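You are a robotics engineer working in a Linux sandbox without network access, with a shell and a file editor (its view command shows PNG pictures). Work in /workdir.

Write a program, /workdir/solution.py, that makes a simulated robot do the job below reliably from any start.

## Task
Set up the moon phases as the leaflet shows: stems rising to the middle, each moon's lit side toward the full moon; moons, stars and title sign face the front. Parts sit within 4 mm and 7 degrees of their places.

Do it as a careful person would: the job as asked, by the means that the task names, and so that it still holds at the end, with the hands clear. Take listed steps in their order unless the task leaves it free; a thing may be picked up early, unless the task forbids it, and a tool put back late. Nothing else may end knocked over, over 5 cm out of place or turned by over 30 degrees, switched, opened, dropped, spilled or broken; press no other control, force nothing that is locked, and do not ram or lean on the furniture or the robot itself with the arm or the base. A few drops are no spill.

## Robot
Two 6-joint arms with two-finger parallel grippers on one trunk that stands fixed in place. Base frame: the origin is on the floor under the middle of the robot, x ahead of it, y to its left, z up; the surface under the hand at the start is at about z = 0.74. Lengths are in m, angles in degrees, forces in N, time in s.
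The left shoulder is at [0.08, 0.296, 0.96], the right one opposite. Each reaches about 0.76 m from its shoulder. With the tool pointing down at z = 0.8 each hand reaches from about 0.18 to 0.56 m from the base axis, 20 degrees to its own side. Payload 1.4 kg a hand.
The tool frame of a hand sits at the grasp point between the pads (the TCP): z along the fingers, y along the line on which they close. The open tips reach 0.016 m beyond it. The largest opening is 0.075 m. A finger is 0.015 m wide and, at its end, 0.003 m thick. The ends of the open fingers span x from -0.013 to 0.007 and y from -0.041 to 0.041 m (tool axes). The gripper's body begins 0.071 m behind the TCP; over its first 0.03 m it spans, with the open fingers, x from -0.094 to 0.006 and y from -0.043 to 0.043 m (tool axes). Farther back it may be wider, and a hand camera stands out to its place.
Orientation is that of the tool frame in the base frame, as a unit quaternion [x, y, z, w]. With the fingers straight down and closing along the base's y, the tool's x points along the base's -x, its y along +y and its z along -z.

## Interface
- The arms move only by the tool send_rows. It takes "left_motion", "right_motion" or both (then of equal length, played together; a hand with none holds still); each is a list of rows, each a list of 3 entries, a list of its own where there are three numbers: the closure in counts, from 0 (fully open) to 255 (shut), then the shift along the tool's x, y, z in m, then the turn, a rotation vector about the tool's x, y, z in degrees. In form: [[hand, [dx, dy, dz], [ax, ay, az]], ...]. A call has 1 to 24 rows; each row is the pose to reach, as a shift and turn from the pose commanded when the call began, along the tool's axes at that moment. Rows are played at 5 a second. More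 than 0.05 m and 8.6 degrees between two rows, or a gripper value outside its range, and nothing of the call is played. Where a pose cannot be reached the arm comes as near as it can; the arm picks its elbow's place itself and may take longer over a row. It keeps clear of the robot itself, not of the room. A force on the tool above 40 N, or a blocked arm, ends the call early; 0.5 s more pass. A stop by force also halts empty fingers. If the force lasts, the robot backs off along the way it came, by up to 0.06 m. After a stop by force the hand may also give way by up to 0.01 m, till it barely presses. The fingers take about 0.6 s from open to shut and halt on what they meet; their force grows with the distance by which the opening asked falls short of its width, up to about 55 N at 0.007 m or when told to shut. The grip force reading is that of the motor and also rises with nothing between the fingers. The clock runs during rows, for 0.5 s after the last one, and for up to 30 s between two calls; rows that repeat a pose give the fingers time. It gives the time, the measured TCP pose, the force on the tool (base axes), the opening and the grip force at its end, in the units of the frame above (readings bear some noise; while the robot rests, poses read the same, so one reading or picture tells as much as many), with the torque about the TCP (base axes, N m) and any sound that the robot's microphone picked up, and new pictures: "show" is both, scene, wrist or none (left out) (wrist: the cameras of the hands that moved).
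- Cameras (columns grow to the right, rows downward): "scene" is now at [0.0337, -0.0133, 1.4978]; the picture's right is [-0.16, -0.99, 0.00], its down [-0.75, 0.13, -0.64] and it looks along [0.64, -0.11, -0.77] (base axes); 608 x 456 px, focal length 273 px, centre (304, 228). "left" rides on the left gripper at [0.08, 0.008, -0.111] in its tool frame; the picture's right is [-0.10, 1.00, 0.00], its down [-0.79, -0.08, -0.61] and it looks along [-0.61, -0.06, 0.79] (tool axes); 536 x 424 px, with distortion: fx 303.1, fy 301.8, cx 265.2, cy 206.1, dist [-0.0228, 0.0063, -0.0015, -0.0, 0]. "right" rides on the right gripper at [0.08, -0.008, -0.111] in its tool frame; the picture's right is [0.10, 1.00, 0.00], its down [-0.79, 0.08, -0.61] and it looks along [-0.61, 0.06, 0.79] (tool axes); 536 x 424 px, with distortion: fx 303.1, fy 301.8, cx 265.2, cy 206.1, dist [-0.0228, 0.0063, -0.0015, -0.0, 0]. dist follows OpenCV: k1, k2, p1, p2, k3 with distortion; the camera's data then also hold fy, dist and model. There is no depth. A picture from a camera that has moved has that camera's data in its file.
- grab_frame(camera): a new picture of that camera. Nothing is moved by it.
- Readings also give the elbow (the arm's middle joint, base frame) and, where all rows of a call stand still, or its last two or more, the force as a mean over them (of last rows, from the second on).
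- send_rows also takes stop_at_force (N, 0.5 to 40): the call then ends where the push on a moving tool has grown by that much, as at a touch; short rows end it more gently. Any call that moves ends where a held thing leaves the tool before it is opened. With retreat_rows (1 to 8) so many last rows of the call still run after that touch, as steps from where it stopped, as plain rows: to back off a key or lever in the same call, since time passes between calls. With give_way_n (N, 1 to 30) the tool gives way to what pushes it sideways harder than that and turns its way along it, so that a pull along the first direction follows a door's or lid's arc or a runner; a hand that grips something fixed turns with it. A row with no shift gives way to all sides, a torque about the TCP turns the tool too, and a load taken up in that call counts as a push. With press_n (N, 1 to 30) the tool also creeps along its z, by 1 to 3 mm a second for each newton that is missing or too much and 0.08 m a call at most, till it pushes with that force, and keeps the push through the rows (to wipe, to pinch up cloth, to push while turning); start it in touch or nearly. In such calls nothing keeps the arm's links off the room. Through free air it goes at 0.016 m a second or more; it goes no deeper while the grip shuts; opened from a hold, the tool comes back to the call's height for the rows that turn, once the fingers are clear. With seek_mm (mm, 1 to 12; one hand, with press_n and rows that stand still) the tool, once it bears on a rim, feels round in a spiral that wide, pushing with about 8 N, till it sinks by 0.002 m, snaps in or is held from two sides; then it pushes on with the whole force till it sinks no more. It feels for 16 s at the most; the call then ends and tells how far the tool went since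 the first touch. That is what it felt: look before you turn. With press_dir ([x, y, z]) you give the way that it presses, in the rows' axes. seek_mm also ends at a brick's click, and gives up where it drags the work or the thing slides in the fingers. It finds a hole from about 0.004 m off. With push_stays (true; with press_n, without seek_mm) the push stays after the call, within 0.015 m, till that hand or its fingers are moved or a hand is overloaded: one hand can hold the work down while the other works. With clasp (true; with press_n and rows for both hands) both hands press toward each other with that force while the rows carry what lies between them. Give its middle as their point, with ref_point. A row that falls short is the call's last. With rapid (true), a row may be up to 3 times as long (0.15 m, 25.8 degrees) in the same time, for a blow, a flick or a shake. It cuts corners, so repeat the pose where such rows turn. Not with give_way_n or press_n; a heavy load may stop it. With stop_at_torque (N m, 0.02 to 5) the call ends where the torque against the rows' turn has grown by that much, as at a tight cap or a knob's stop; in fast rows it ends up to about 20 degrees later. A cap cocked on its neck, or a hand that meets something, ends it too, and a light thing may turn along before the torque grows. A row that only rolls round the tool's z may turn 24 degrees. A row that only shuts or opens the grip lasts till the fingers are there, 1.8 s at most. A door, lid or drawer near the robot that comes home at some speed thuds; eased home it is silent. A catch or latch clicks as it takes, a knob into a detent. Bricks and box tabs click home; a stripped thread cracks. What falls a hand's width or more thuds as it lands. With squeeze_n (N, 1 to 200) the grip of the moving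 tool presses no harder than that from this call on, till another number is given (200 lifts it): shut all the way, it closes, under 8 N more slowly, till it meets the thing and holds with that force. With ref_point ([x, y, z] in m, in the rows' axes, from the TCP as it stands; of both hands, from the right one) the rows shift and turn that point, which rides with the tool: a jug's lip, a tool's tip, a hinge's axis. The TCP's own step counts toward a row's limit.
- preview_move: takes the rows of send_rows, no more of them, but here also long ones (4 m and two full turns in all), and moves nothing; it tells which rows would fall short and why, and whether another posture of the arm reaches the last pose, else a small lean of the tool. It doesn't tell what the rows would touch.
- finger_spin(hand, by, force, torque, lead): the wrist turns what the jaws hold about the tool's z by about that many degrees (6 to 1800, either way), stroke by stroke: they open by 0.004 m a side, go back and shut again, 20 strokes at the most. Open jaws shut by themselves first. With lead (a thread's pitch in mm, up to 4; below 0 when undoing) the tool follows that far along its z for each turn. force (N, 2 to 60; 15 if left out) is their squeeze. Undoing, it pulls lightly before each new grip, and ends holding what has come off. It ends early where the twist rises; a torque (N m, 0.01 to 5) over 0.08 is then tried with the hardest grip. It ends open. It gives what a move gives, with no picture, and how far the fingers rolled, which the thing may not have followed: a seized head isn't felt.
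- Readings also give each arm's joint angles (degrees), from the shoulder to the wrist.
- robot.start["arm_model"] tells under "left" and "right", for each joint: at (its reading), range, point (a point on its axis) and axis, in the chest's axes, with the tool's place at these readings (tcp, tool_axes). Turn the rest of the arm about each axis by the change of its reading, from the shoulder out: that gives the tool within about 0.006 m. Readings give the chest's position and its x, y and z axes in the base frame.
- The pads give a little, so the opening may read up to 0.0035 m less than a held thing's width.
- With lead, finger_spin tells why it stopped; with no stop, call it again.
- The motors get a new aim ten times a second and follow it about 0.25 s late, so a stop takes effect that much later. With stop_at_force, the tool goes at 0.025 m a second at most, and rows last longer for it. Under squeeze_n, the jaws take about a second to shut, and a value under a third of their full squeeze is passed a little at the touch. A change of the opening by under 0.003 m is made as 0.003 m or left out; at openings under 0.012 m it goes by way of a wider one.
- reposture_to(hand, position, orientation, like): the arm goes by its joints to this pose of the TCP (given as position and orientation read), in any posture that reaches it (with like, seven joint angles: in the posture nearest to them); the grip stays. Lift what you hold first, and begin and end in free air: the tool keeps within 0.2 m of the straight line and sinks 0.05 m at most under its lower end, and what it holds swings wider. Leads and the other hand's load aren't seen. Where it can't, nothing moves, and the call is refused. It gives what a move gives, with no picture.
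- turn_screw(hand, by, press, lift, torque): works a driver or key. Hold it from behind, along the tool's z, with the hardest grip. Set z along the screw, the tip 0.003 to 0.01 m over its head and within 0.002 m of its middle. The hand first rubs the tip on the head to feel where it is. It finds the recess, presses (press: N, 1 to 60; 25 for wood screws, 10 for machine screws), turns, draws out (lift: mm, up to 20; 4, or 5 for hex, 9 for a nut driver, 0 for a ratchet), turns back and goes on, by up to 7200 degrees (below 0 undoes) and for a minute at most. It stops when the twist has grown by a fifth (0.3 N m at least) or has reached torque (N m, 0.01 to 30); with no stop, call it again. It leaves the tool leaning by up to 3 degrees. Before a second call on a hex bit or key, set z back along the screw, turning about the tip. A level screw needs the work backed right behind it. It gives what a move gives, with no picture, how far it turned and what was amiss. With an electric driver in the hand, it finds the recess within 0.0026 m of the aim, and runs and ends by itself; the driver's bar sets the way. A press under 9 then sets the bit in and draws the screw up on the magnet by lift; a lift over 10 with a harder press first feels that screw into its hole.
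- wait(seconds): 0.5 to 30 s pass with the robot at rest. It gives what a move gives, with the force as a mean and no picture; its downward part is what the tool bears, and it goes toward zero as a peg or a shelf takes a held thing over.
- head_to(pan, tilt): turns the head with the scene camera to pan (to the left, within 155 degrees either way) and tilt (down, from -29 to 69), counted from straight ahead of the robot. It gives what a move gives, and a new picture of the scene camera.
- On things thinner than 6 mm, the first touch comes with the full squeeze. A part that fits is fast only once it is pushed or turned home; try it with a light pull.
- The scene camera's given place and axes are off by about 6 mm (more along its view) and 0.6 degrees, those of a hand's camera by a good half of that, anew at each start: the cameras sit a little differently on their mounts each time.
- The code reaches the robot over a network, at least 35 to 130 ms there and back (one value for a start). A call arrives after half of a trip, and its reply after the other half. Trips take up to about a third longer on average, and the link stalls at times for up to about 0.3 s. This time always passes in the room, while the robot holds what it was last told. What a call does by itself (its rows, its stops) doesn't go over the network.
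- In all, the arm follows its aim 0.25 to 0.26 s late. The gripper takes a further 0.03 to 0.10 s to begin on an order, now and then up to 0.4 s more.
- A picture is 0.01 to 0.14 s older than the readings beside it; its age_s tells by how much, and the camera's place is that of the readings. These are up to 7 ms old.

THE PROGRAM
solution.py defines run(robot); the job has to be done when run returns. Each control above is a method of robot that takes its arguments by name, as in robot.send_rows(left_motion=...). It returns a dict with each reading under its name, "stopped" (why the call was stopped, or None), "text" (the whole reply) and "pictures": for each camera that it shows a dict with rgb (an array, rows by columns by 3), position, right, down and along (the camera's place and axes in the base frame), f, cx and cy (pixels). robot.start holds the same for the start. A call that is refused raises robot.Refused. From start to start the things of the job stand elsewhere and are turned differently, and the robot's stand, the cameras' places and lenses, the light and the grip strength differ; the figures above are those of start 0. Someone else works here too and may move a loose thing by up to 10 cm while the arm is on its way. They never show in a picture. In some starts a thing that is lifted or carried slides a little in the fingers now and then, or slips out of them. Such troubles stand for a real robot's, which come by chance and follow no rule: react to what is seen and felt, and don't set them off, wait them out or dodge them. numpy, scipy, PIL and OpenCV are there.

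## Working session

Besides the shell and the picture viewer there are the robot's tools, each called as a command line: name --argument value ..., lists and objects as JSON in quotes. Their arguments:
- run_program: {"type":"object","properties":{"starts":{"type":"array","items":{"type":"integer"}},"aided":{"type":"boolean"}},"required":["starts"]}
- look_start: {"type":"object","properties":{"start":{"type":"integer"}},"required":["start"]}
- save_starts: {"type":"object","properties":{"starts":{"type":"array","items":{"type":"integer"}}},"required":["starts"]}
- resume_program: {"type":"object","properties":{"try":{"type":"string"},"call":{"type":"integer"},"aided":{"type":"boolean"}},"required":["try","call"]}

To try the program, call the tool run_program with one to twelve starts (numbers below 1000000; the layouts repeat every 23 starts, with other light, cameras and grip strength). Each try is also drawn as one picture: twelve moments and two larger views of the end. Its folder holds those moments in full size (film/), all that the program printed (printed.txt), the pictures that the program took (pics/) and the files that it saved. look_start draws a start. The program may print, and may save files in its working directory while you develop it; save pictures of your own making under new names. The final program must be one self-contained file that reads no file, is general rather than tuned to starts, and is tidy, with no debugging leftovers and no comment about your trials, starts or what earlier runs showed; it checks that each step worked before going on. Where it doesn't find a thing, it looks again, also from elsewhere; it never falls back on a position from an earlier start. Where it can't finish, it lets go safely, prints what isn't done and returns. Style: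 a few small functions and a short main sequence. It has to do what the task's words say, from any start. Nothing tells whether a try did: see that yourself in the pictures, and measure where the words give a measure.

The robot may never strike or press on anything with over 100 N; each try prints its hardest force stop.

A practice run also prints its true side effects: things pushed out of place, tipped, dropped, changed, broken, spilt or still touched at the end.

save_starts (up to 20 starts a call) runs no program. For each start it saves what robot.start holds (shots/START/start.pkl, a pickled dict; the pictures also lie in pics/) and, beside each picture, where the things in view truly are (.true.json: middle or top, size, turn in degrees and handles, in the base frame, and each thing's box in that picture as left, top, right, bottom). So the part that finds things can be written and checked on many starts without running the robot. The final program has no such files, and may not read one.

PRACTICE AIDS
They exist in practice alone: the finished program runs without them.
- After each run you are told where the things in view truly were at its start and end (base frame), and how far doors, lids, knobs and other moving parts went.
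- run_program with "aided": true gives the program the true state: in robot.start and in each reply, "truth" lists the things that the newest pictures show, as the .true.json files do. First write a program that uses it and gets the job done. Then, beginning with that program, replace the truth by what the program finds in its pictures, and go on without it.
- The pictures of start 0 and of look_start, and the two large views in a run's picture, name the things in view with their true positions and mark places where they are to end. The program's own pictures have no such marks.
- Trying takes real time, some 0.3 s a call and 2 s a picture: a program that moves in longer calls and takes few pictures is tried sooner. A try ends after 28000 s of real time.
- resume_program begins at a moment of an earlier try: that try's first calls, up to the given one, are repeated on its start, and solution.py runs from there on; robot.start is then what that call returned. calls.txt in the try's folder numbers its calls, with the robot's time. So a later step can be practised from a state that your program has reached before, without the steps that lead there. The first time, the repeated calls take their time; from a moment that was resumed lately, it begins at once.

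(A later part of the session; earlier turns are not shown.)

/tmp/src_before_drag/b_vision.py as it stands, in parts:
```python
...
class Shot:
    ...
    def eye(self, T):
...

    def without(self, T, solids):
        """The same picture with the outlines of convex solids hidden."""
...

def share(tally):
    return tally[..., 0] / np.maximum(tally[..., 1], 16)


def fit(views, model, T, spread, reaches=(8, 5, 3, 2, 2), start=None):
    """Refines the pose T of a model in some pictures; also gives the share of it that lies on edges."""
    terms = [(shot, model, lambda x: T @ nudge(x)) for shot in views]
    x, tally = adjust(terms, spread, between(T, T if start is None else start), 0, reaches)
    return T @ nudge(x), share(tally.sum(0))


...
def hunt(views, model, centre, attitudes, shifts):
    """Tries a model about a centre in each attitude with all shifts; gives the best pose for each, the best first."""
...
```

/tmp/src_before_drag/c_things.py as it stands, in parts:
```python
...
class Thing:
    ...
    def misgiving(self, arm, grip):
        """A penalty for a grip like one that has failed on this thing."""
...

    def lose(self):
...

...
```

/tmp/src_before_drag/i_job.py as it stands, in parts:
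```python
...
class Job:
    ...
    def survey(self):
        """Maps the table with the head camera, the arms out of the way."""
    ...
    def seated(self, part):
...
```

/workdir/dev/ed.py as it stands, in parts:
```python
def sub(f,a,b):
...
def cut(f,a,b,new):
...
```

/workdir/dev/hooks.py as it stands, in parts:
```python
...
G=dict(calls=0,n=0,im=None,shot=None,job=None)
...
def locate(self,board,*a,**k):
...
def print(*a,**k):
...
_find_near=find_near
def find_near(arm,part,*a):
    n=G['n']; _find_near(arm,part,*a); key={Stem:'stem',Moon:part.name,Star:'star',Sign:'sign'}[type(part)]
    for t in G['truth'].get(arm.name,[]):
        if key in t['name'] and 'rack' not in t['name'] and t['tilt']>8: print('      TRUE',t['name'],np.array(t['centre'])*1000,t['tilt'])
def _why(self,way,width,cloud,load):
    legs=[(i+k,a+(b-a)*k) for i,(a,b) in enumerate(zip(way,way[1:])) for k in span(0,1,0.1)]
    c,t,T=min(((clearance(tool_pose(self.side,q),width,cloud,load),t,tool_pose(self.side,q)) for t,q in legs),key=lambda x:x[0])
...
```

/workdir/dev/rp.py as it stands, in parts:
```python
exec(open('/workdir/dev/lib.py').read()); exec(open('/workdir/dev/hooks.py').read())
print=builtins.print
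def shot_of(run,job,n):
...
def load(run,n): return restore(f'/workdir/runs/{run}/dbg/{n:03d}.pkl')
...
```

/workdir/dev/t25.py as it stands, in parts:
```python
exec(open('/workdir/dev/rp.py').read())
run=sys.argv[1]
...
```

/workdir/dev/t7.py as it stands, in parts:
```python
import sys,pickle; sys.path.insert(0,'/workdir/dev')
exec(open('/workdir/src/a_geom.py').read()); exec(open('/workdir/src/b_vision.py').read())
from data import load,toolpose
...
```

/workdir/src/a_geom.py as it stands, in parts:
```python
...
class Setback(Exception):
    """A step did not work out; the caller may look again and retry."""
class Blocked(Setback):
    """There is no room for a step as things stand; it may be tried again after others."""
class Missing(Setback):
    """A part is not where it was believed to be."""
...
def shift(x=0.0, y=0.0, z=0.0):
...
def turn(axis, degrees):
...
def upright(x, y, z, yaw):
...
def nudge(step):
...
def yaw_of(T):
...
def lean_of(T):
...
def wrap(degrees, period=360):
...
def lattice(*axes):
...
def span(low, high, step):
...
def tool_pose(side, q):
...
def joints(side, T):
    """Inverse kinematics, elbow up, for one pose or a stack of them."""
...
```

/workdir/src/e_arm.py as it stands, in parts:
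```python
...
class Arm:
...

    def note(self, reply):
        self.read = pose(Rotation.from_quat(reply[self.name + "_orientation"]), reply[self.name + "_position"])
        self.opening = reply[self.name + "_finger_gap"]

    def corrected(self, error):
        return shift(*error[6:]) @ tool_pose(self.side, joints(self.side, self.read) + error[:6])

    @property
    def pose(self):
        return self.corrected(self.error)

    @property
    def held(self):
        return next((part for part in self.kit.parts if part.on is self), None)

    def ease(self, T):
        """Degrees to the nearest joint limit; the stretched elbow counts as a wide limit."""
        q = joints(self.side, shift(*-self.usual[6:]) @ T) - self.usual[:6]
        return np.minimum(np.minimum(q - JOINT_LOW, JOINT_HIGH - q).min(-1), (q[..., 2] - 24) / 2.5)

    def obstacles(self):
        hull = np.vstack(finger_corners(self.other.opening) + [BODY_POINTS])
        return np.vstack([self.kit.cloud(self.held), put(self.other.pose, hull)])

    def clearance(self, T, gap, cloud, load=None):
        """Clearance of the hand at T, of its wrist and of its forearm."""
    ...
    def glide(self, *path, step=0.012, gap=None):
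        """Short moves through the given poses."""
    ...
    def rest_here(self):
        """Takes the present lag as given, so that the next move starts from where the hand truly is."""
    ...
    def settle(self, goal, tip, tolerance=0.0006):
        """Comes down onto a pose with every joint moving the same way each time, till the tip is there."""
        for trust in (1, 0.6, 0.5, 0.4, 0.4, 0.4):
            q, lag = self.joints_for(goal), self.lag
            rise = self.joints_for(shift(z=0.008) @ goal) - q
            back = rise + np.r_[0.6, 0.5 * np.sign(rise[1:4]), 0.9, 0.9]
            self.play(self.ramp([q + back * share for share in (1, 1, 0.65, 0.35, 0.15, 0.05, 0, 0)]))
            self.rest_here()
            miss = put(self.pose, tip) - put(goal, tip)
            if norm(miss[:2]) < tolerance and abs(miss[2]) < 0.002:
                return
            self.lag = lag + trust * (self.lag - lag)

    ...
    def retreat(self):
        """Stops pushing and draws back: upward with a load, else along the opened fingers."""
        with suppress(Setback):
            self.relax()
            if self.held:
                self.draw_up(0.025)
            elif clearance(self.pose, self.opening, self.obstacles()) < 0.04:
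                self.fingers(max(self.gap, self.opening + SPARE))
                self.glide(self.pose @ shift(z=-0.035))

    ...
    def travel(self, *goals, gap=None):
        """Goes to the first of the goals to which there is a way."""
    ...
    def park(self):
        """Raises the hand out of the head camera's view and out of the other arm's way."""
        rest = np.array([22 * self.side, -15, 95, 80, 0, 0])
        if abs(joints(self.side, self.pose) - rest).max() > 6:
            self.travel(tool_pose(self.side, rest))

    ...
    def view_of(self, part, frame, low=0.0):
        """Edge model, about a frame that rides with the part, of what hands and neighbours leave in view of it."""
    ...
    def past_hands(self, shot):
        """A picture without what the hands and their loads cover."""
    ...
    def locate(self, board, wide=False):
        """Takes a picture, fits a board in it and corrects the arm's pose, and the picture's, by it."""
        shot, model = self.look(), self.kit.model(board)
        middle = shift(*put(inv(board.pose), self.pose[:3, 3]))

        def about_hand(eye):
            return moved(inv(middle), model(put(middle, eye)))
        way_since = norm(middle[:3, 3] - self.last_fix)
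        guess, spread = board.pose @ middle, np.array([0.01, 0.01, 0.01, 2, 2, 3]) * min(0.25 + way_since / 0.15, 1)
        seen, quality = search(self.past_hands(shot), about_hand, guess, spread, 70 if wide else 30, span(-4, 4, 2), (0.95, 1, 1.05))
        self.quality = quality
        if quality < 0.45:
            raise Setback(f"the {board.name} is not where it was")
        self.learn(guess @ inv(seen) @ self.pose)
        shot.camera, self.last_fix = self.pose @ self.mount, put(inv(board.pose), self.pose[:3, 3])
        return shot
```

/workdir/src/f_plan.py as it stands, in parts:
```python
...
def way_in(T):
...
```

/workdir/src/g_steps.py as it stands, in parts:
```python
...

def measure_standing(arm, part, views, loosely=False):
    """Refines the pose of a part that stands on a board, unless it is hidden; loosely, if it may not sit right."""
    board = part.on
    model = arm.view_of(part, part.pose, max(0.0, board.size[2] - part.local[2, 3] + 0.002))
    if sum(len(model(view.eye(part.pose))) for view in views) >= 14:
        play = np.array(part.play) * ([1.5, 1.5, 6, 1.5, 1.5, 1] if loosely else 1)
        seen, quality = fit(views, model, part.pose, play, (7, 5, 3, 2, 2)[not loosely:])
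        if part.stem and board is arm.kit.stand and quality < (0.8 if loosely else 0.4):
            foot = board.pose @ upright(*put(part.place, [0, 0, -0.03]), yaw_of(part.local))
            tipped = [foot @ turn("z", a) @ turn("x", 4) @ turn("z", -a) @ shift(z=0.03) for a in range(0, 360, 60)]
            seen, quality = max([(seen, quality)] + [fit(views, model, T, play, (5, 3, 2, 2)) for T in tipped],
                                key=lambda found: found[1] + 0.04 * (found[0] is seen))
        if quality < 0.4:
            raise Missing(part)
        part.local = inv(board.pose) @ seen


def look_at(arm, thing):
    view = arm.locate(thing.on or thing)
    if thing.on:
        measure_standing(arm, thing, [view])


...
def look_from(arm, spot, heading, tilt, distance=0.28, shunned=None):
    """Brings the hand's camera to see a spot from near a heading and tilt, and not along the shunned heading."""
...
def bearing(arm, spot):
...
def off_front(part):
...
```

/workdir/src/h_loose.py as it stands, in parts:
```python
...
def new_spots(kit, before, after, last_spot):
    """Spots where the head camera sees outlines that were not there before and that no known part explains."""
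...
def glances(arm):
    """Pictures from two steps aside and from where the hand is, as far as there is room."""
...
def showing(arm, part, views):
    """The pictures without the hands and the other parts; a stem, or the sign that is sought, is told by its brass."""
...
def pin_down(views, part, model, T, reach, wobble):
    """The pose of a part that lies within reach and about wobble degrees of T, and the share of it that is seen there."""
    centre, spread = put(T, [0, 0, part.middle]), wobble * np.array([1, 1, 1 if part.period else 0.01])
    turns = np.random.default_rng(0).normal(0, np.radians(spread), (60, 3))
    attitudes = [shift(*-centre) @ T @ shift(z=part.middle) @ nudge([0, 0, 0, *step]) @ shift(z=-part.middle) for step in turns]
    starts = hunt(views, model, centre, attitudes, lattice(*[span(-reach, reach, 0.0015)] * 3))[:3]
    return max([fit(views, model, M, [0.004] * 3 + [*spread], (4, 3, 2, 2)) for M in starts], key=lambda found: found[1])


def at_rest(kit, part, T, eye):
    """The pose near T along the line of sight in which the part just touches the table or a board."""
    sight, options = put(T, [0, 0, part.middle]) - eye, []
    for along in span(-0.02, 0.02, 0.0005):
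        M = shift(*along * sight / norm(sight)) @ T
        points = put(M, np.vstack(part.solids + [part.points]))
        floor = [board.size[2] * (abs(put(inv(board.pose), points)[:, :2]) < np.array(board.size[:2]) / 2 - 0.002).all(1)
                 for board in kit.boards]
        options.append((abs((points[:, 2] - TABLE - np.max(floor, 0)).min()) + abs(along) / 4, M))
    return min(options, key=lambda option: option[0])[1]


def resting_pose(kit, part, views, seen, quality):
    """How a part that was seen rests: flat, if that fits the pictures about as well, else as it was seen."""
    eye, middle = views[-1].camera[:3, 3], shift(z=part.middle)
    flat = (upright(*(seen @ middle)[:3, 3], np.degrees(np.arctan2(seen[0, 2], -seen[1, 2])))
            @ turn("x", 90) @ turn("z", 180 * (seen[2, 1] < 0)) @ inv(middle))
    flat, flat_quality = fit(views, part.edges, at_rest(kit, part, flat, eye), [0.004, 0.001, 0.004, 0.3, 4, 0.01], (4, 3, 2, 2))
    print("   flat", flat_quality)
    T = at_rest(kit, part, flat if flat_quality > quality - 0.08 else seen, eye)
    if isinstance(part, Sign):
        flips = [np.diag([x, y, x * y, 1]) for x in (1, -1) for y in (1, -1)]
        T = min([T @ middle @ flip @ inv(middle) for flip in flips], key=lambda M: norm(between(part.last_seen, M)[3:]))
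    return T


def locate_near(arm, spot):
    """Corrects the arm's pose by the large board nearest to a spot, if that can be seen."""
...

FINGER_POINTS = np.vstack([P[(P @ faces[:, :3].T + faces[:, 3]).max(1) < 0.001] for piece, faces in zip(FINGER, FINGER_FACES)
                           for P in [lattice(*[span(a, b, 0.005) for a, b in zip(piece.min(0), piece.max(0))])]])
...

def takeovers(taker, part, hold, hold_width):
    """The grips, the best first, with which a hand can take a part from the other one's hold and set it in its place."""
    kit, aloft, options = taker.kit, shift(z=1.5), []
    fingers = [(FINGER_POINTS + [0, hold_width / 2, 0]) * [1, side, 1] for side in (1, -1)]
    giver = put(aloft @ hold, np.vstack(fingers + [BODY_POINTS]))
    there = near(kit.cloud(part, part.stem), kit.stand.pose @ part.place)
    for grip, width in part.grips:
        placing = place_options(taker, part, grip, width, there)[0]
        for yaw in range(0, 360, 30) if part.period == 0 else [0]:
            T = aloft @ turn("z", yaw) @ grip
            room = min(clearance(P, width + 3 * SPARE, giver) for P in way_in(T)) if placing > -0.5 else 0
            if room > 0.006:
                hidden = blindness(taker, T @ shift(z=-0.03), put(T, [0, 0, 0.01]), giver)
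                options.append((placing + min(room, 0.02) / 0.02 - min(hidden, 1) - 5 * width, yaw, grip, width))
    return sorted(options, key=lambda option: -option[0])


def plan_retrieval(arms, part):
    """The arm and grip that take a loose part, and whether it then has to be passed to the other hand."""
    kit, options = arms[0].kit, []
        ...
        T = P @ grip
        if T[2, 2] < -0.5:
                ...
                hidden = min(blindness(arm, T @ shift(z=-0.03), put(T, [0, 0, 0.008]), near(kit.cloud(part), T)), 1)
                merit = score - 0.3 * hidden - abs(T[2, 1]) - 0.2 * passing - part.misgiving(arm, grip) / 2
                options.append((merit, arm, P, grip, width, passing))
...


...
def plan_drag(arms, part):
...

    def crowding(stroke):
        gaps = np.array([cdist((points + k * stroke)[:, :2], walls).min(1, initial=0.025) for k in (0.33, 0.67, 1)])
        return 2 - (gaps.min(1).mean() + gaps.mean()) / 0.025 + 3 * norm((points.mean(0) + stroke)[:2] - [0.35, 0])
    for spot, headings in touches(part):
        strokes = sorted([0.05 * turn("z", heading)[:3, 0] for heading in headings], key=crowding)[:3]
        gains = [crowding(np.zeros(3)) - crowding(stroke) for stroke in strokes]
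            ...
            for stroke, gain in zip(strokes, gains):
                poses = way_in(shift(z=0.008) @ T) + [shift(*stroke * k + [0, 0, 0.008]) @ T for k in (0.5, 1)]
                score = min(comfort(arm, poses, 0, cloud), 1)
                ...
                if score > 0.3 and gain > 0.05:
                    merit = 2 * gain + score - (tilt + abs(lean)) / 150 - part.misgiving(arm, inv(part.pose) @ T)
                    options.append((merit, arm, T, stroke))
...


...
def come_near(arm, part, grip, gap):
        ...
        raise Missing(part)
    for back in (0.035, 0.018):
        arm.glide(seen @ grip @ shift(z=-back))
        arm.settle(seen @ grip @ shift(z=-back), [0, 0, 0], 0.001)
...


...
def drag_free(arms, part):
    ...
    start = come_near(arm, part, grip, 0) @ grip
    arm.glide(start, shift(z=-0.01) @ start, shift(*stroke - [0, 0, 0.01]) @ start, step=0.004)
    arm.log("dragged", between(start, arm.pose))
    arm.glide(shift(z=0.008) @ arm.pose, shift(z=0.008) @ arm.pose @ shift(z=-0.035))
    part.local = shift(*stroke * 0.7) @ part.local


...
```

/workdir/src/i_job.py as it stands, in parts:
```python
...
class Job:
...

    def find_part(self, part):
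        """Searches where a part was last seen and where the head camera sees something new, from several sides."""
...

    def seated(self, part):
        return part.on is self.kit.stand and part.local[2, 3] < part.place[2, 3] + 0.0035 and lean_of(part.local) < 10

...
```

```bash
cd /workdir && cat > /tmp/e3.py <<'EOF'
exec(open('/workdir/dev/ed.py').read())
# lag guard, parked
sub('e_arm.py','''            self.rest_here()
            miss = put(self.pose, tip) - put(goal, tip)''','''            if norm((self.aim - self.read)[:3, 3]) > 0.025:
                raise Setback(f"something is in the {self.name} hand's way")
            self.rest_here()
            miss = put(self.pose, tip) - put(goal, tip)''')
sub('e_arm.py','''            elif clearance(self.pose, self.opening, self.obstacles()) < 0.04:''','''            elif not self.parked:''')
sub('e_arm.py','''        rest = np.array([22 * self.side, -15, 95, 80, 0, 0])
        if abs(joints(self.side, self.pose) - rest).max() > 6:
            self.travel(tool_pose(self.side, rest))''','''        if not self.parked:
            self.travel(tool_pose(self.side, self.rest))''')
sub('e_arm.py','''    def ease(self, T):''','''    @property
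    def rest(self):
        return np.array([22 * self.side, -15, 95, 80, 0, 0])

    @property
    def parked(self):
        return abs(joints(self.side, self.pose) - self.rest).max() < 6

    def ease(self, T):''')
sub('e_arm.py','if quality < 0.45:','if quality < 0.36:')
# turned and tipped starts
cut('g_steps.py','def measure_standing(','def look_at(','''def disturbed(part):
    """Poses that a part in its seat may have after a knock: turned, or tipped together with its stem."""
    poses = [part.pose @ turn("z", yaw) for yaw in range(-80, 90, 20) if part.period and not part.lean]
    if part.stem and part.on is part.stem.on:
        foot = part.on.pose @ upright(*put(part.place, [0, 0, -0.03]), yaw_of(part.local))
        poses += [foot @ turn("z", a) @ turn("x", 4) @ turn("z", -a) @ shift(z=0.03) for a in range(0, 360, 60)]
    return poses


def measure_standing(arm, part, views, loosely=False):
    """Refines the pose of a part that stands on a board, unless it is hidden; loosely, if it may not sit right."""
    board = part.on
    model = arm.view_of(part, part.pose, max(0.0, board.size[2] - part.local[2, 3] + 0.002))
    if sum(len(model(view.eye(part.pose))) for view in views) >= 14:
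        play = np.array(part.play) * ([1.5, 1.5, 6, 1.5, 1.5, 1] if loosely else 1)
        seen, quality = fit(views, model, part.pose, play, (7, 5, 3, 2, 2)[not loosely:])
        if len(views) > 1 and loosely and quality < 0.8:
            seen, quality = max([(seen, quality)] + [fit(views, model, T, play, (5, 3, 2, 2)) for T in disturbed(part)],
                                key=lambda found: found[1] + 0.06 * (found[0] is seen))
        if quality < 0.4:
            raise Missing(part)
        part.local = inv(board.pose) @ seen


''')
# least points
sub('b_vision.py','''def share(tally):
    return tally[..., 0] / np.maximum(tally[..., 1], 16)


def fit(views, model, T, spread, reaches=(8, 5, 3, 2, 2), start=None):''','''def share(tally, least=16):
    return tally[..., 0] / np.maximum(tally[..., 1], least)


def fit(views, model, T, spread, reaches=(8, 5, 3, 2, 2), start=None, least=16):''')
sub('b_vision.py','return T @ nudge(x), share(tally.sum(0))','return T @ nudge(x), share(tally.sum(0), least)')
sub('h_loose.py','''    return max([fit(views, model, M, [0.004] * 3 + [*spread], (4, 3, 2, 2)) for M in starts], key=lambda found: found[1])''',
'''    fits = [fit(views, model, M, [0.004] * 3 + [*spread], (4, 3, 2, 2), least=30 * len(views)) for M in starts]
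    return max(fits, key=lambda found: found[1])''')
cut('h_loose.py','def at_rest(','def resting_pose(','''def unrest(kit, points):
    """How far points are from just touching the table or a board's top, and from staying out of the boards' sides."""
    heights, inside = points[:, 2] - TABLE, 0
    for board in kit.boards:
        depth = (np.array(board.size[:2]) / 2 - abs(put(inv(board.pose), points)[:, :2])).min(1)
        over = (depth > 0) & (heights > board.size[2] - depth)
        heights, inside = heights - over * board.size[2], max(inside, depth[~over].max(initial=0))
    return abs(heights.min()) + inside / 2


def at_rest(kit, part, T, eye):
    """The pose near T along the line of sight in which the part rests on the table or a board; T, if it is far above them."""
    sight, points = put(T, [0, 0, part.middle]) - eye, put(T, np.vstack(part.solids + [part.points]))
    steps = np.outer(span(-0.02, 0.02, 0.0005), sight / norm(sight))
    step = min(steps, key=lambda step: unrest(kit, points + step) + norm(step) / 4)
    return shift(*step) @ T if unrest(kit, points + step) < 0.01 else T


''')
cut('h_loose.py','def find_near(','FINGER_POINTS =','''def past_leaflet(kit, shot):
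    """A picture without the leaflet's print."""
    patches = [lattice((x, x + 0.043), [0], (z, z + 0.045)) for x, z in lattice(span(-0.215, 0.172, 0.044), span(0.02, 0.245, 0.046))]
    return shot.without(kit.leaflet.pose @ turn("x", -20), patches) if kit.leaflet.known else shot


def find_near(arm, part, spot, heading):
    """Looks for a part round a spot, in a seat, lying or leaning; gives how well it is seen, what it is on and its pose there."""
    arm.other.park()
    look_from(arm, spot, bearing(arm, spot) + heading, 0, 0.25)
    locate_near(arm, spot)
    views, middle = list(showing(arm, part, glances(arm))), shift(z=part.middle)
    if spot[2] < TABLE + 0.03:
        views = [past_leaflet(arm.kit, shot) for shot in views]
    uprights = [turn("z", yaw) @ inv(middle) for yaw in range(0, 360, 6)]
    fallen = [turn("z", 360 * a) @ turn("x", 90 * b ** 3) @ turn("z", 360 * c) @ turn("x", 90 if d < 0.5 else -90) @ inv(middle)
              for a, b, c, d in np.random.default_rng(0).random((1200, 4))]
    shifts = lattice(*[span(-0.055, 0.055, 0.0018)] * 2, span(-0.016, 0.044, 0.004))
    starts = hunt(views, part.edges, np.r_[spot[:2], max(TABLE + 0.02, spot[2] - 0.02)], fallen + uprights, shifts)[:30:5]
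    for board, local in part.seats:
        starts += hunt(views, part.edges, (board.pose @ local @ middle)[:3, 3], uprights, lattice(*[(-0.002, 0, 0.002)] * 3))[:1]
    seen, quality = max([pin_down(views, part, part.edges, T, 0.008, 4) for T in starts], key=lambda found: found[1])
    print("   found", part.name, quality, put(seen, [0, 0, part.middle]) * 1000, lean_of(seen), "spot", spot * 1000)
    for board, local in part.seats:
        miss = ((seen - board.pose @ local) @ middle)[:3, 3]
        if norm(miss) < 0.018 and norm(np.cross(miss, views[-1].camera[:3, 2])) < 0.009 and abs(seen[2, 2]) > 0.975:
            yaw = yaw_of(part.last_seen) + wrap(yaw_of(seen) - yaw_of(part.last_seen), 180)
            return quality, board, upright(*local[:3, 3], yaw - yaw_of(board.pose))
    return quality, None, resting_pose(arm.kit, part, views, seen, quality)


''')
cut('i_job.py','    def find_part(','    def seated(','''    def likely_spots(self, part):
        """Where a lost part may be: in a seat, on the table or caught on other parts below where it was, or where something is new."""
        last, others = put(part.last_seen, [0, 0, part.middle]), self.kit.cloud(self.kit.leaflet)
        news = list(new_spots(self.kit, self.first_sight, self.survey(), last))
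        seats = [put(board.pose @ local, [0, 0, part.middle]) for board, local in part.seats]
        below = others[(norm((others - last)[:, :2], axis=1) < 0.04) & (others[:, 2] < last[2] + 0.03), 2].max(initial=0)
        return ([seat for seat in seats if norm(seat - last) < 0.01] + [news[0], np.r_[last[:2], TABLE + 0.02]]
                + [np.r_[last[:2], below]] * int(below > TABLE + 0.06) + news[1:])

    def find_part(self, part):
        """Searches the likely spots, from several sides, till the part is seen clearly; else takes the best that was seen."""
        if part.known:
            part.lose()
        spots, finds = self.likely_spots(part), [(0, None, None)]
        for heading, least in ((0, 0.56), (50, 0.5), (-50, 0.45)):
            for spot in spots:
                if finds[-1][0] < 0.68:
                    with suppress(Blocked):
                        finds.append(find_near(self.arms[int(spot[1] < 0)], part, spot, heading))
            quality, on, local = max(finds, key=lambda found: found[0])
            if quality > least:
                part.on, part.local = on, local
                print("   at rest", put(part.pose, [0, 0, part.middle]) * 1000, lean_of(part.pose))
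                return
        raise Blocked(f"the {part.name} is nowhere to be seen")

''')
# room from other parts
sub('h_loose.py','''def takeovers(''','''def berth(kit, part, poses, gap):
    """How far a hand in these poses stays from the other parts, which are easily knocked."""
    cloud = kit.cloud(part, part.stem, *kit.boards) + [0, 0, 1]
    return min(clearance(shift(z=1) @ T, gap, cloud) for T in poses)


def takeovers(''')
sub('h_loose.py','''                merit = score - 0.3 * hidden - abs(T[2, 1]) - 0.2 * passing - part.misgiving(arm, grip) / 2''',
'''                room = min(berth(kit, part, way_in(T), width + 1.5 * SPARE), 0.025) / 0.04
                merit = score + room - 0.3 * hidden - abs(T[2, 1]) - 0.2 * passing - part.misgiving(arm, grip) / 2''')
sub('h_loose.py','''                    merit = 2 * gain + score - (tilt''','''                    room = min(berth(kit, part, poses, 0), 0.025) / 0.04
                    merit = 2 * gain + score + room - (tilt''')
sub('h_loose.py','''    for back in (0.035, 0.018):
''','''    if berth(arm.kit, part, way_in(seen @ grip), gap) < 0:
        raise Setback(f"the {part.name} lies too close to others")
    for back in (0.035, 0.018):
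''')
sub('h_loose.py','''        strokes = sorted([0.05 * turn("z", heading)[:3, 0] for heading in headings], key=crowding)[:3]''','''        strokes = [stroke for length in (0.05, 0.1)
                   for stroke in sorted([length * turn("z", heading)[:3, 0] for heading in headings], key=crowding)[:2]]''')
sub('h_loose.py','for k in (0.33, 0.67, 1)])','for k in span(0.2, 1, 0.2)])')
sub('h_loose.py','''+ [0, 0, 0.008]) @ T for k in (0.5, 1)]''','''+ [0, 0, 0.008]) @ T for k in (0.33, 0.67, 1)]''')
sub('h_loose.py','''    arm.glide(start, shift(z=-0.01) @ start, shift(*stroke - [0, 0, 0.01]) @ start, step=0.004)''','''    arm.glide(start, *[shift(*k * stroke - [0, 0, 0.01]) @ start for k in (0, 0.5, 1)], step=0.005)''')
sub('h_loose.py','''    part.local = shift(*stroke * 0.7) @ part.local''','''    part.local = shift(*stroke * 0.8) @ part.local''')
s=open('/workdir/dev/hooks.py').read()
s=s.replace("n=G['n']; _find_near(arm,part,*a); key","n=G['n']; r=_find_near(arm,part,*a); key").replace("print('      TRUE',t['name'],np.array(t['centre'])*1000,t['tilt'])\n","print('      TRUE',t['name'],np.array(t['centre'])*1000,t['tilt'])\n    return r\n")
open('/workdir/dev/hooks.py','w').write(s)
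EOF
python /tmp/e3.py; cat > /tmp/t.py <<'EOF'
exec(open('/workdir/dev/rp.py').read())
def loc(run,n,name=None):
    j=load(run,n); s=shot_of(run,j,n); a=[a for a in j.arms if a.name==j.last[0]][0]; a.look=lambda:s; a.locate(j.kit.stand); return j,a,a.past_hands(s)
for run,ns in (('059_start22',(396,397,398,399)),('056_start19',(54,55,56,57)),('059_start21',(335,336,337,338))):
    V=[loc(run,n) for n in ns]; j,a,_=V[-1]
    for m in j.kit.moons+j.kit.stars:
        if m.on is j.kit.stand:
            t=time.time(); measure_standing(j.arms[0],m,[v[2] for v in V],True); print(m.name,put(m.local-m.place,[0,0,m.middle])*1000,'%.1f %.1f'%(lean_of(m.local),off_front(m)),'%.1f'%(time.time()-t))
EOF
python /tmp/t.py | grep -v " q "; ls runs/059_start12/dbg/c*.pkl | tr '\n' ' ' | sed 's/runs.059_start12.dbg.//g'
```

```text
full moon [ 0.32  0.37 -0.03] 0.8 -1.1 0.1
gibbous moon [-5.29 -0.46  0.31] 4.9 -1.0 0.1
gibbous moon [ 0.89 -0.71  0.31] 1.6 2.3 0.7
half moon [-1.7   0.28 -0.13] 3.4 -1.3 0.1
half moon [-5.24  1.53 -0.39] 5.0 -4.3 0.1
crescent moon [-0.64  0.04 -0.23] 1.9 -37.0 0.7
crescent moon [ 2.07 -0.34  0.25] 3.9 1.7 0.1
star [-0.26  0.08  0.25] 0.3 0.3 0.6
full moon [2.8  6.5  0.28] 4.7 1.2 0.7
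gibbous moon [ 0.1  -0.56  0.16] 1.0 -0.7 0.1
gibbous moon [ 0.17 -0.3   0.21] 1.4 0.3 0.1
half moon [-2.41 -1.35  0.39] 4.5 -3.0 0.1
half moon [ 1.92 -0.5  -0.08] 3.7 2.3 0.1
crescent moon [-1.7  -0.13 -0.32] 3.7 -1.4 0.1
crescent moon [ 1.66 -0.17 -0.26] 3.7 2.4 0.1
star [-0.69  0.53 -0.71] 0.8 0.9 0.6
star [ 0.75  0.33 -0.2 ] 0.8 -0.5 0.6
full moon [ 0.5  -0.28  0.13] 1.1 0.8 0.1
gibbous moon [-1.45 -0.53  0.29] 2.9 -0.1 0.1
gibbous moon [ 0.23 -0.25  0.06] 1.1 1.5 0.1
half moon [-1.8   0.    0.04] 3.4 -2.0 0.1
half moon [ 2.07 -0.14  0.08] 3.7 1.7 0.1
crescent moon [-1.47 -0.38 -0.14] 3.1 -1.3 0.1
crescent moon [ 1.94  0.52 -0.09] 4.1 1.6 0.1
star [-0.91  0.06  0.38] 1.1 0.5 0.6
star [ 0.34 -0.14  0.11] 0.4 -0.8 0.1
c1026.pkl c1099.pkl c1120.pkl c1160.pkl c1185.pkl c1254.pkl c1295.pkl c1318.pkl c140.pkl c1412.pkl c1435.pkl c1473.pkl c1497.pkl c1523.pkl c1557.pkl c1668.pkl c1747.pkl c181.pkl c1830.pkl c1850.pkl c1873.pkl c1889.pkl c1912.pkl c2034.pkl c2065.pkl c2159.pkl c220.pkl c257.pkl c284.pkl c366.pkl c458.pkl c511.pkl c562.pkl c606.pkl c663.pkl c684.pkl c758.pkl c798.pkl c827.pkl c869.pkl c916.pkl c937.pkl c996.pkl 
```

```bash
cd /workdir && ls && ls src dev && wc -l src/*.py && cat dev/res.sh && tail -30 dev/sol_drops.py
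```

```text
dbg
dev
pics
runs
shots
solution.py
src
start0
v
dev:
__pycache__
b1.py
b2.py
b3.py
base.py
build.py
data.py
dry.py
dryall.sh
dv.py
ed.py
final_v1.py
fing.py
hooks.py
k2.py
kin.py
lg.sh
lib.py
mont.py
res.sh
rh.py
rp.py
sol_drops.py
sol_resume_moons.py
sol_sign.py
sol_sign2.py
sol_whole.py
t1.py
t10.py
t11.py
t12.py
t13.py
t14.py
t15.py
t16.py
t17.py
t18.py
t19.py
t2.py
t20.py
t21.py
t22.py
t23.py
t24.py
t25.py
t3.py
t4.py
t5.py
t6.py
t7.py
t8.py
t9.py
top.py
truth.py
vis.py
vw.py

src:
a_geom.py
b_vision.py
c_things.py
d_survey.py
d_tmoons.py
e_arm.py
f_plan.py
f_route.py
g_steps.py
h_loose.py
i_job.py
   207 src/a_geom.py
   262 src/b_vision.py
   224 src/c_things.py
    95 src/d_survey.py
    94 src/d_tmoons.py
   269 src/e_arm.py
   101 src/f_plan.py
    73 src/f_route.py
   348 src/g_steps.py
   323 src/h_loose.py
   207 src/i_job.py
  2203 total
# res.sh run call 'python statements'
d=$(ls -d /workdir/runs/$1* | head -1); f=$d/dbg/c$2.pkl; [ -n "$4" ] && f=$4
cat > /workdir/solution.py <<EOT
exec(open('/workdir/dev/lib.py').read()); exec(open('/workdir/dev/hooks.py').read())
def run(robot):
    job=restore('$f',Spy(robot)); kit=job.kit
    $3
    whole(job,False)
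EOT
exec(open('/workdir/dev/lib.py').read()); exec(open('/workdir/dev/hooks.py').read())
def run(robot):
    rng=np.random.default_rng(int(abs(robot.start['left_position'][0])*1e4)+SEED)
    G['drop']={int(i):round(float(rng.uniform(0.05,0.95)),2) for i in (rng.integers(0,7),rng.integers(7,14),rng.integers(14,17))}
    print('SETBACK drops',G['drop'])
    G['job']=Job(Spy(robot)); whole(G['job'])
SEED=0
```

```bash
cd /workdir && bash dev/res.sh 059_start12 827 "pass" && cat solution.py && cat dev/hooks.py | head -120 && ls runs/059_start12/dbg/*.pkl | tail -20
```

```text
exec(open('/workdir/dev/lib.py').read()); exec(open('/workdir/dev/hooks.py').read())
def run(robot):
    job=restore('/workdir/runs/059_start12/dbg/c827.pkl',Spy(robot)); kit=job.kit
    pass
    whole(job,False)
import os,time,copy
os.makedirs('dbg',exist_ok=True)
G=dict(calls=0,n=0,im=None,shot=None,job=None)
def _log(self,tag,v):
    v=np.array(v); print(f'  [{G["n"]}]',self.name[0],tag,np.round(np.r_[v[:3]*1000,np.degrees(v[3:])],1))
Arm.log=_log
def _gs(self): return {k:v for k,v in self.__dict__.items() if k!='robot' and (k!='first_sight' or G.get('full'))}
Thing.__getstate__=lambda s:{k:v for k,v in s.__dict__.items() if 'grips' not in k and k not in('tried','failed')}
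Arm.__getstate__=_gs; Job.__getstate__=_gs
def dump(name):
    import types
    mod=types.ModuleType('moonlib'); sys.modules['moonlib']=mod
    for c in (Arm,Job,Kit,Board,Thing,Stem,Star,Moon,Sign,Shot): c.__module__='moonlib'; setattr(mod,c.__name__,c)
    G['full']=name and not name[0].isdigit()
    if name: pickle.dump(G['job'],open(f'dbg/{name}.pkl','wb'))
_picture=Arm.look
def picture(self):
    s=_picture(self); G['n']+=1; G['job'].last=(self.name,G['calls'],{k:v for k,v in s.__dict__.items() if k not in('rgb','free','likely')}); dump(f'{G["n"]:03d}')
    while len(G['ims'])>2: _write(G['ims'].pop(0))
    G['ims'].append(dict(n=G['n'],rgb=s.rgb,im=canvas(s,2)[:640].copy(),txt=[f'{G["n"]}{self.name[0]} call {G["calls"]}'],last=None)); return s
Arm.look=picture
COL=[(0,255,0),(0,0,255),(255,0,255),(255,255,0),(0,255,255)]
def _write(e):
    _commit(e); im=cv2.rotate(e['im'],cv2.ROTATE_180)
    for k,t in enumerate(e['txt']): cv2.putText(im,t,(3+(k>0)*170+70*k,22),0,0.7,COL[(k-1)%5],2)
    cv2.imwrite(f'dbg/{e["n"]:03d}.jpg',im,[1,88])
def _commit(e):
    if e['last']:
        key,s,T,E,q=e['last']; draw(e['im'],s,T,E,2,COL[(len(e['txt'])-1)%5]); e['txt'].append('%.2f'%q); e['last']=None
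def flush():
    while G['ims']: _write(G['ims'].pop(0))
G['ims']=[]
_fit=fit
def fit(views,model,T,spread,*a,**k):
    r=_fit(views,model,T,spread,*a,**k)
    for s in views:
        for e in G['ims']:
            if e['rgb'] is s.rgb:
                if e['last'] and e['last'][0] is not model: _commit(e)
                if e['last'] is None or r[1]>e['last'][4]:
                    E=model(s.eye(r[0])); ok=sample(s.free,s.pixels(r[0],E[:,:3])[:,None])[:,0]>0
                    e['last']=(model,copy.copy(s),r[0],E[ok],r[1])
    return r
_locate=Arm.locate
def locate(self,board,*a,**k):
    p=self.pose
    try: return _locate(self,board,*a,**k)
    finally:
        d=between(p,self.pose); print(f'  [{G["n"]}]',self.name[0],board.name,'q %.2f'%self.quality,np.round(np.r_[(self.pose-p)[:3,3]*1000,np.degrees(d[3:])],1))
Arm.locate=locate
class Spy:
    def __init__(s,r): s.r=r; s.start=r.start; s.Refused=r.Refused; G['calls']=0; G['truth']={}
    def __getattr__(s,n):
        def f(**k):
            o=getattr(s.r,n)(**k); G['calls']+=1; G['o']=o
            if n=='grab_frame' and o.get('truth'): G['truth'][k['camera']+'0']=G['truth'].get(k['camera'],[]); G['truth'][k['camera']]=o['truth']
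            if n=='send_rows':
                t=[l for l in o['text'].split('\n') if not l.startswith(('clock','left_','right_','chest','head pan')) and 'joints allow' not in l and not l.startswith('stops so far')]
                if t: print('TEXT',G['calls'],' | '.join(t)[:400])
            return o
        return f
def restore(path,robot=None):
    dump(None); job=pickle.load(open(path,'rb')); old=job.kit; kit=job.kit=Kit()
    job.robot=robot
    A,B=old.boards+old.parts,kit.boards+kit.parts
    for a,b in zip(A,B): b.local=a.local; b.on=B[A.index(a.on)] if a.on in A else a.on; b.passing=getattr(a,'passing',False); b.last_seen=getattr(a,'last_seen',None); b.seats=[(B[A.index(x)],l) for x,l in getattr(a,'seats',[])]
    kit.leaflet.__dict__.update(old.leaflet.__dict__)
    for a in job.arms: a.robot=robot; a.kit=kit; a.__dict__.setdefault('usual',a.error.copy()); a.__dict__.setdefault('last_fix',np.zeros(3))
    job.arms[0].other,job.arms[1].other=job.arms[::-1]
    for a in job.arms if robot and 'left_position' in robot.start else []:
        r=a.read; a.note(robot.start)
        if norm((r-a.read)[:3,3])>0.004: a.aim=a.read@inv(r)@a.aim; print('SETBACK resync',a.name)
    G['job']=job; return job
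import builtins
SUM=[]; LOG=open('dbg/log.txt','w')
def print(*a,**k):
    builtins.print(*a,**k,file=LOG,flush=True)
    t=' '.join(map(str,a))
    if t.startswith(('SETBACK','LOST','CHECK')): SUM.append(f'[{G["n"]}/{G["calls"]}] '+t[:110])
def check(job):
    seen=[]
    for a in job.arms: seen+=job.robot.grab_frame(camera=a.name).get('truth',[])
    if not seen: return
    a=job.arms[1]; job.arms[0].park(); spot=put(job.kit.stand.pose,[0.1,-0.02,0.02])
    look_from(a,spot,yaw_of(job.kit.stand.pose)+90,0,0.19); seen+=job.robot.grab_frame(camera=a.name).get('truth',[])
    st=[t for t in seen if t['name']=='slate stand'][0]; S=upright(*st['centre'][:2],TABLE,st['yaw']); out=[]
    for p in job.kit.parts:
        mid={Stem:lambda:p.length/2,Moon:lambda:0.0295,Star:lambda:0.028,Sign:lambda:0.014}[type(p)]()
        key={Stem:'stem',Moon:p.name,Star:'star',Sign:'sign'}[type(p)]; want=put(S@p.place,[0,0,mid])
        c=[t for t in seen if key in t['name'] and 'rack' not in t['name']]
        if not c: out.append(p.name+' unseen'); continue
        t=min(c,key=lambda t:norm(t['centre']-want)); d=norm(t['centre']-want)*1000
        y=wrap(t['yaw']-st['yaw'],360 if p is job.kit.sign else 180) if p.period else 0
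        if d>2.5 or abs(y)>3 or t['tilt']>2: out.append(f'{p.name} {d:.1f}mm yaw {y:.0f} tilt {t["tilt"]}')
    print('CHECK',out or 'all fine')
def finish():
    flush(); dump('end'); builtins.print('\n'.join(SUM[-12:]))
_set_part=Job.set_part
def set_part(self,p):
    dump(f'c{G["calls"]}')
    if G.get('only') is not None and self.kit.parts.index(p) not in G['only']: raise StopIteration
    print('PART',G['calls'],self.kit.parts.index(p),p.name); return _set_part(self,p)
Job.set_part=set_part
def whole(job,fresh=True):
    try:
        if fresh: job.prepare()
        for aside in (0,25,-25):
            job.build(); job.persist(job.inspect,aside)
            if not job.undone(): break
        check(job)
        job.withdraw()
        if job.undone(): print('LOST undone',job.undone())
    except Setback as e: print('LOST',e)
    except StopIteration: pass
    finally: finish()
G['drop']={}
_play=Arm.play
def play(self,aims,gap=None):
    p=self.held; i=p and self.kit.parts.index(p)
    if p and i in G['drop'] and sys._getframe(2).f_code.co_name=='insert' and sys._getframe(1).f_code.co_name=='travel':
runs/059_start12/dbg/c2065.pkl
runs/059_start12/dbg/c2159.pkl
runs/059_start12/dbg/c220.pkl
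runs/059_start12/dbg/c257.pkl
runs/059_start12/dbg/c284.pkl
runs/059_start12/dbg/c366.pkl
runs/059_start12/dbg/c458.pkl
runs/059_start12/dbg/c511.pkl
runs/059_start12/dbg/c562.pkl
runs/059_start12/dbg/c606.pkl
runs/059_start12/dbg/c663.pkl
runs/059_start12/dbg/c684.pkl
runs/059_start12/dbg/c758.pkl
runs/059_start12/dbg/c798.pkl
runs/059_start12/dbg/c827.pkl
runs/059_start12/dbg/c869.pkl
runs/059_start12/dbg/c916.pkl
runs/059_start12/dbg/c937.pkl
runs/059_start12/dbg/c996.pkl
runs/059_start12/dbg/end.pkl
```

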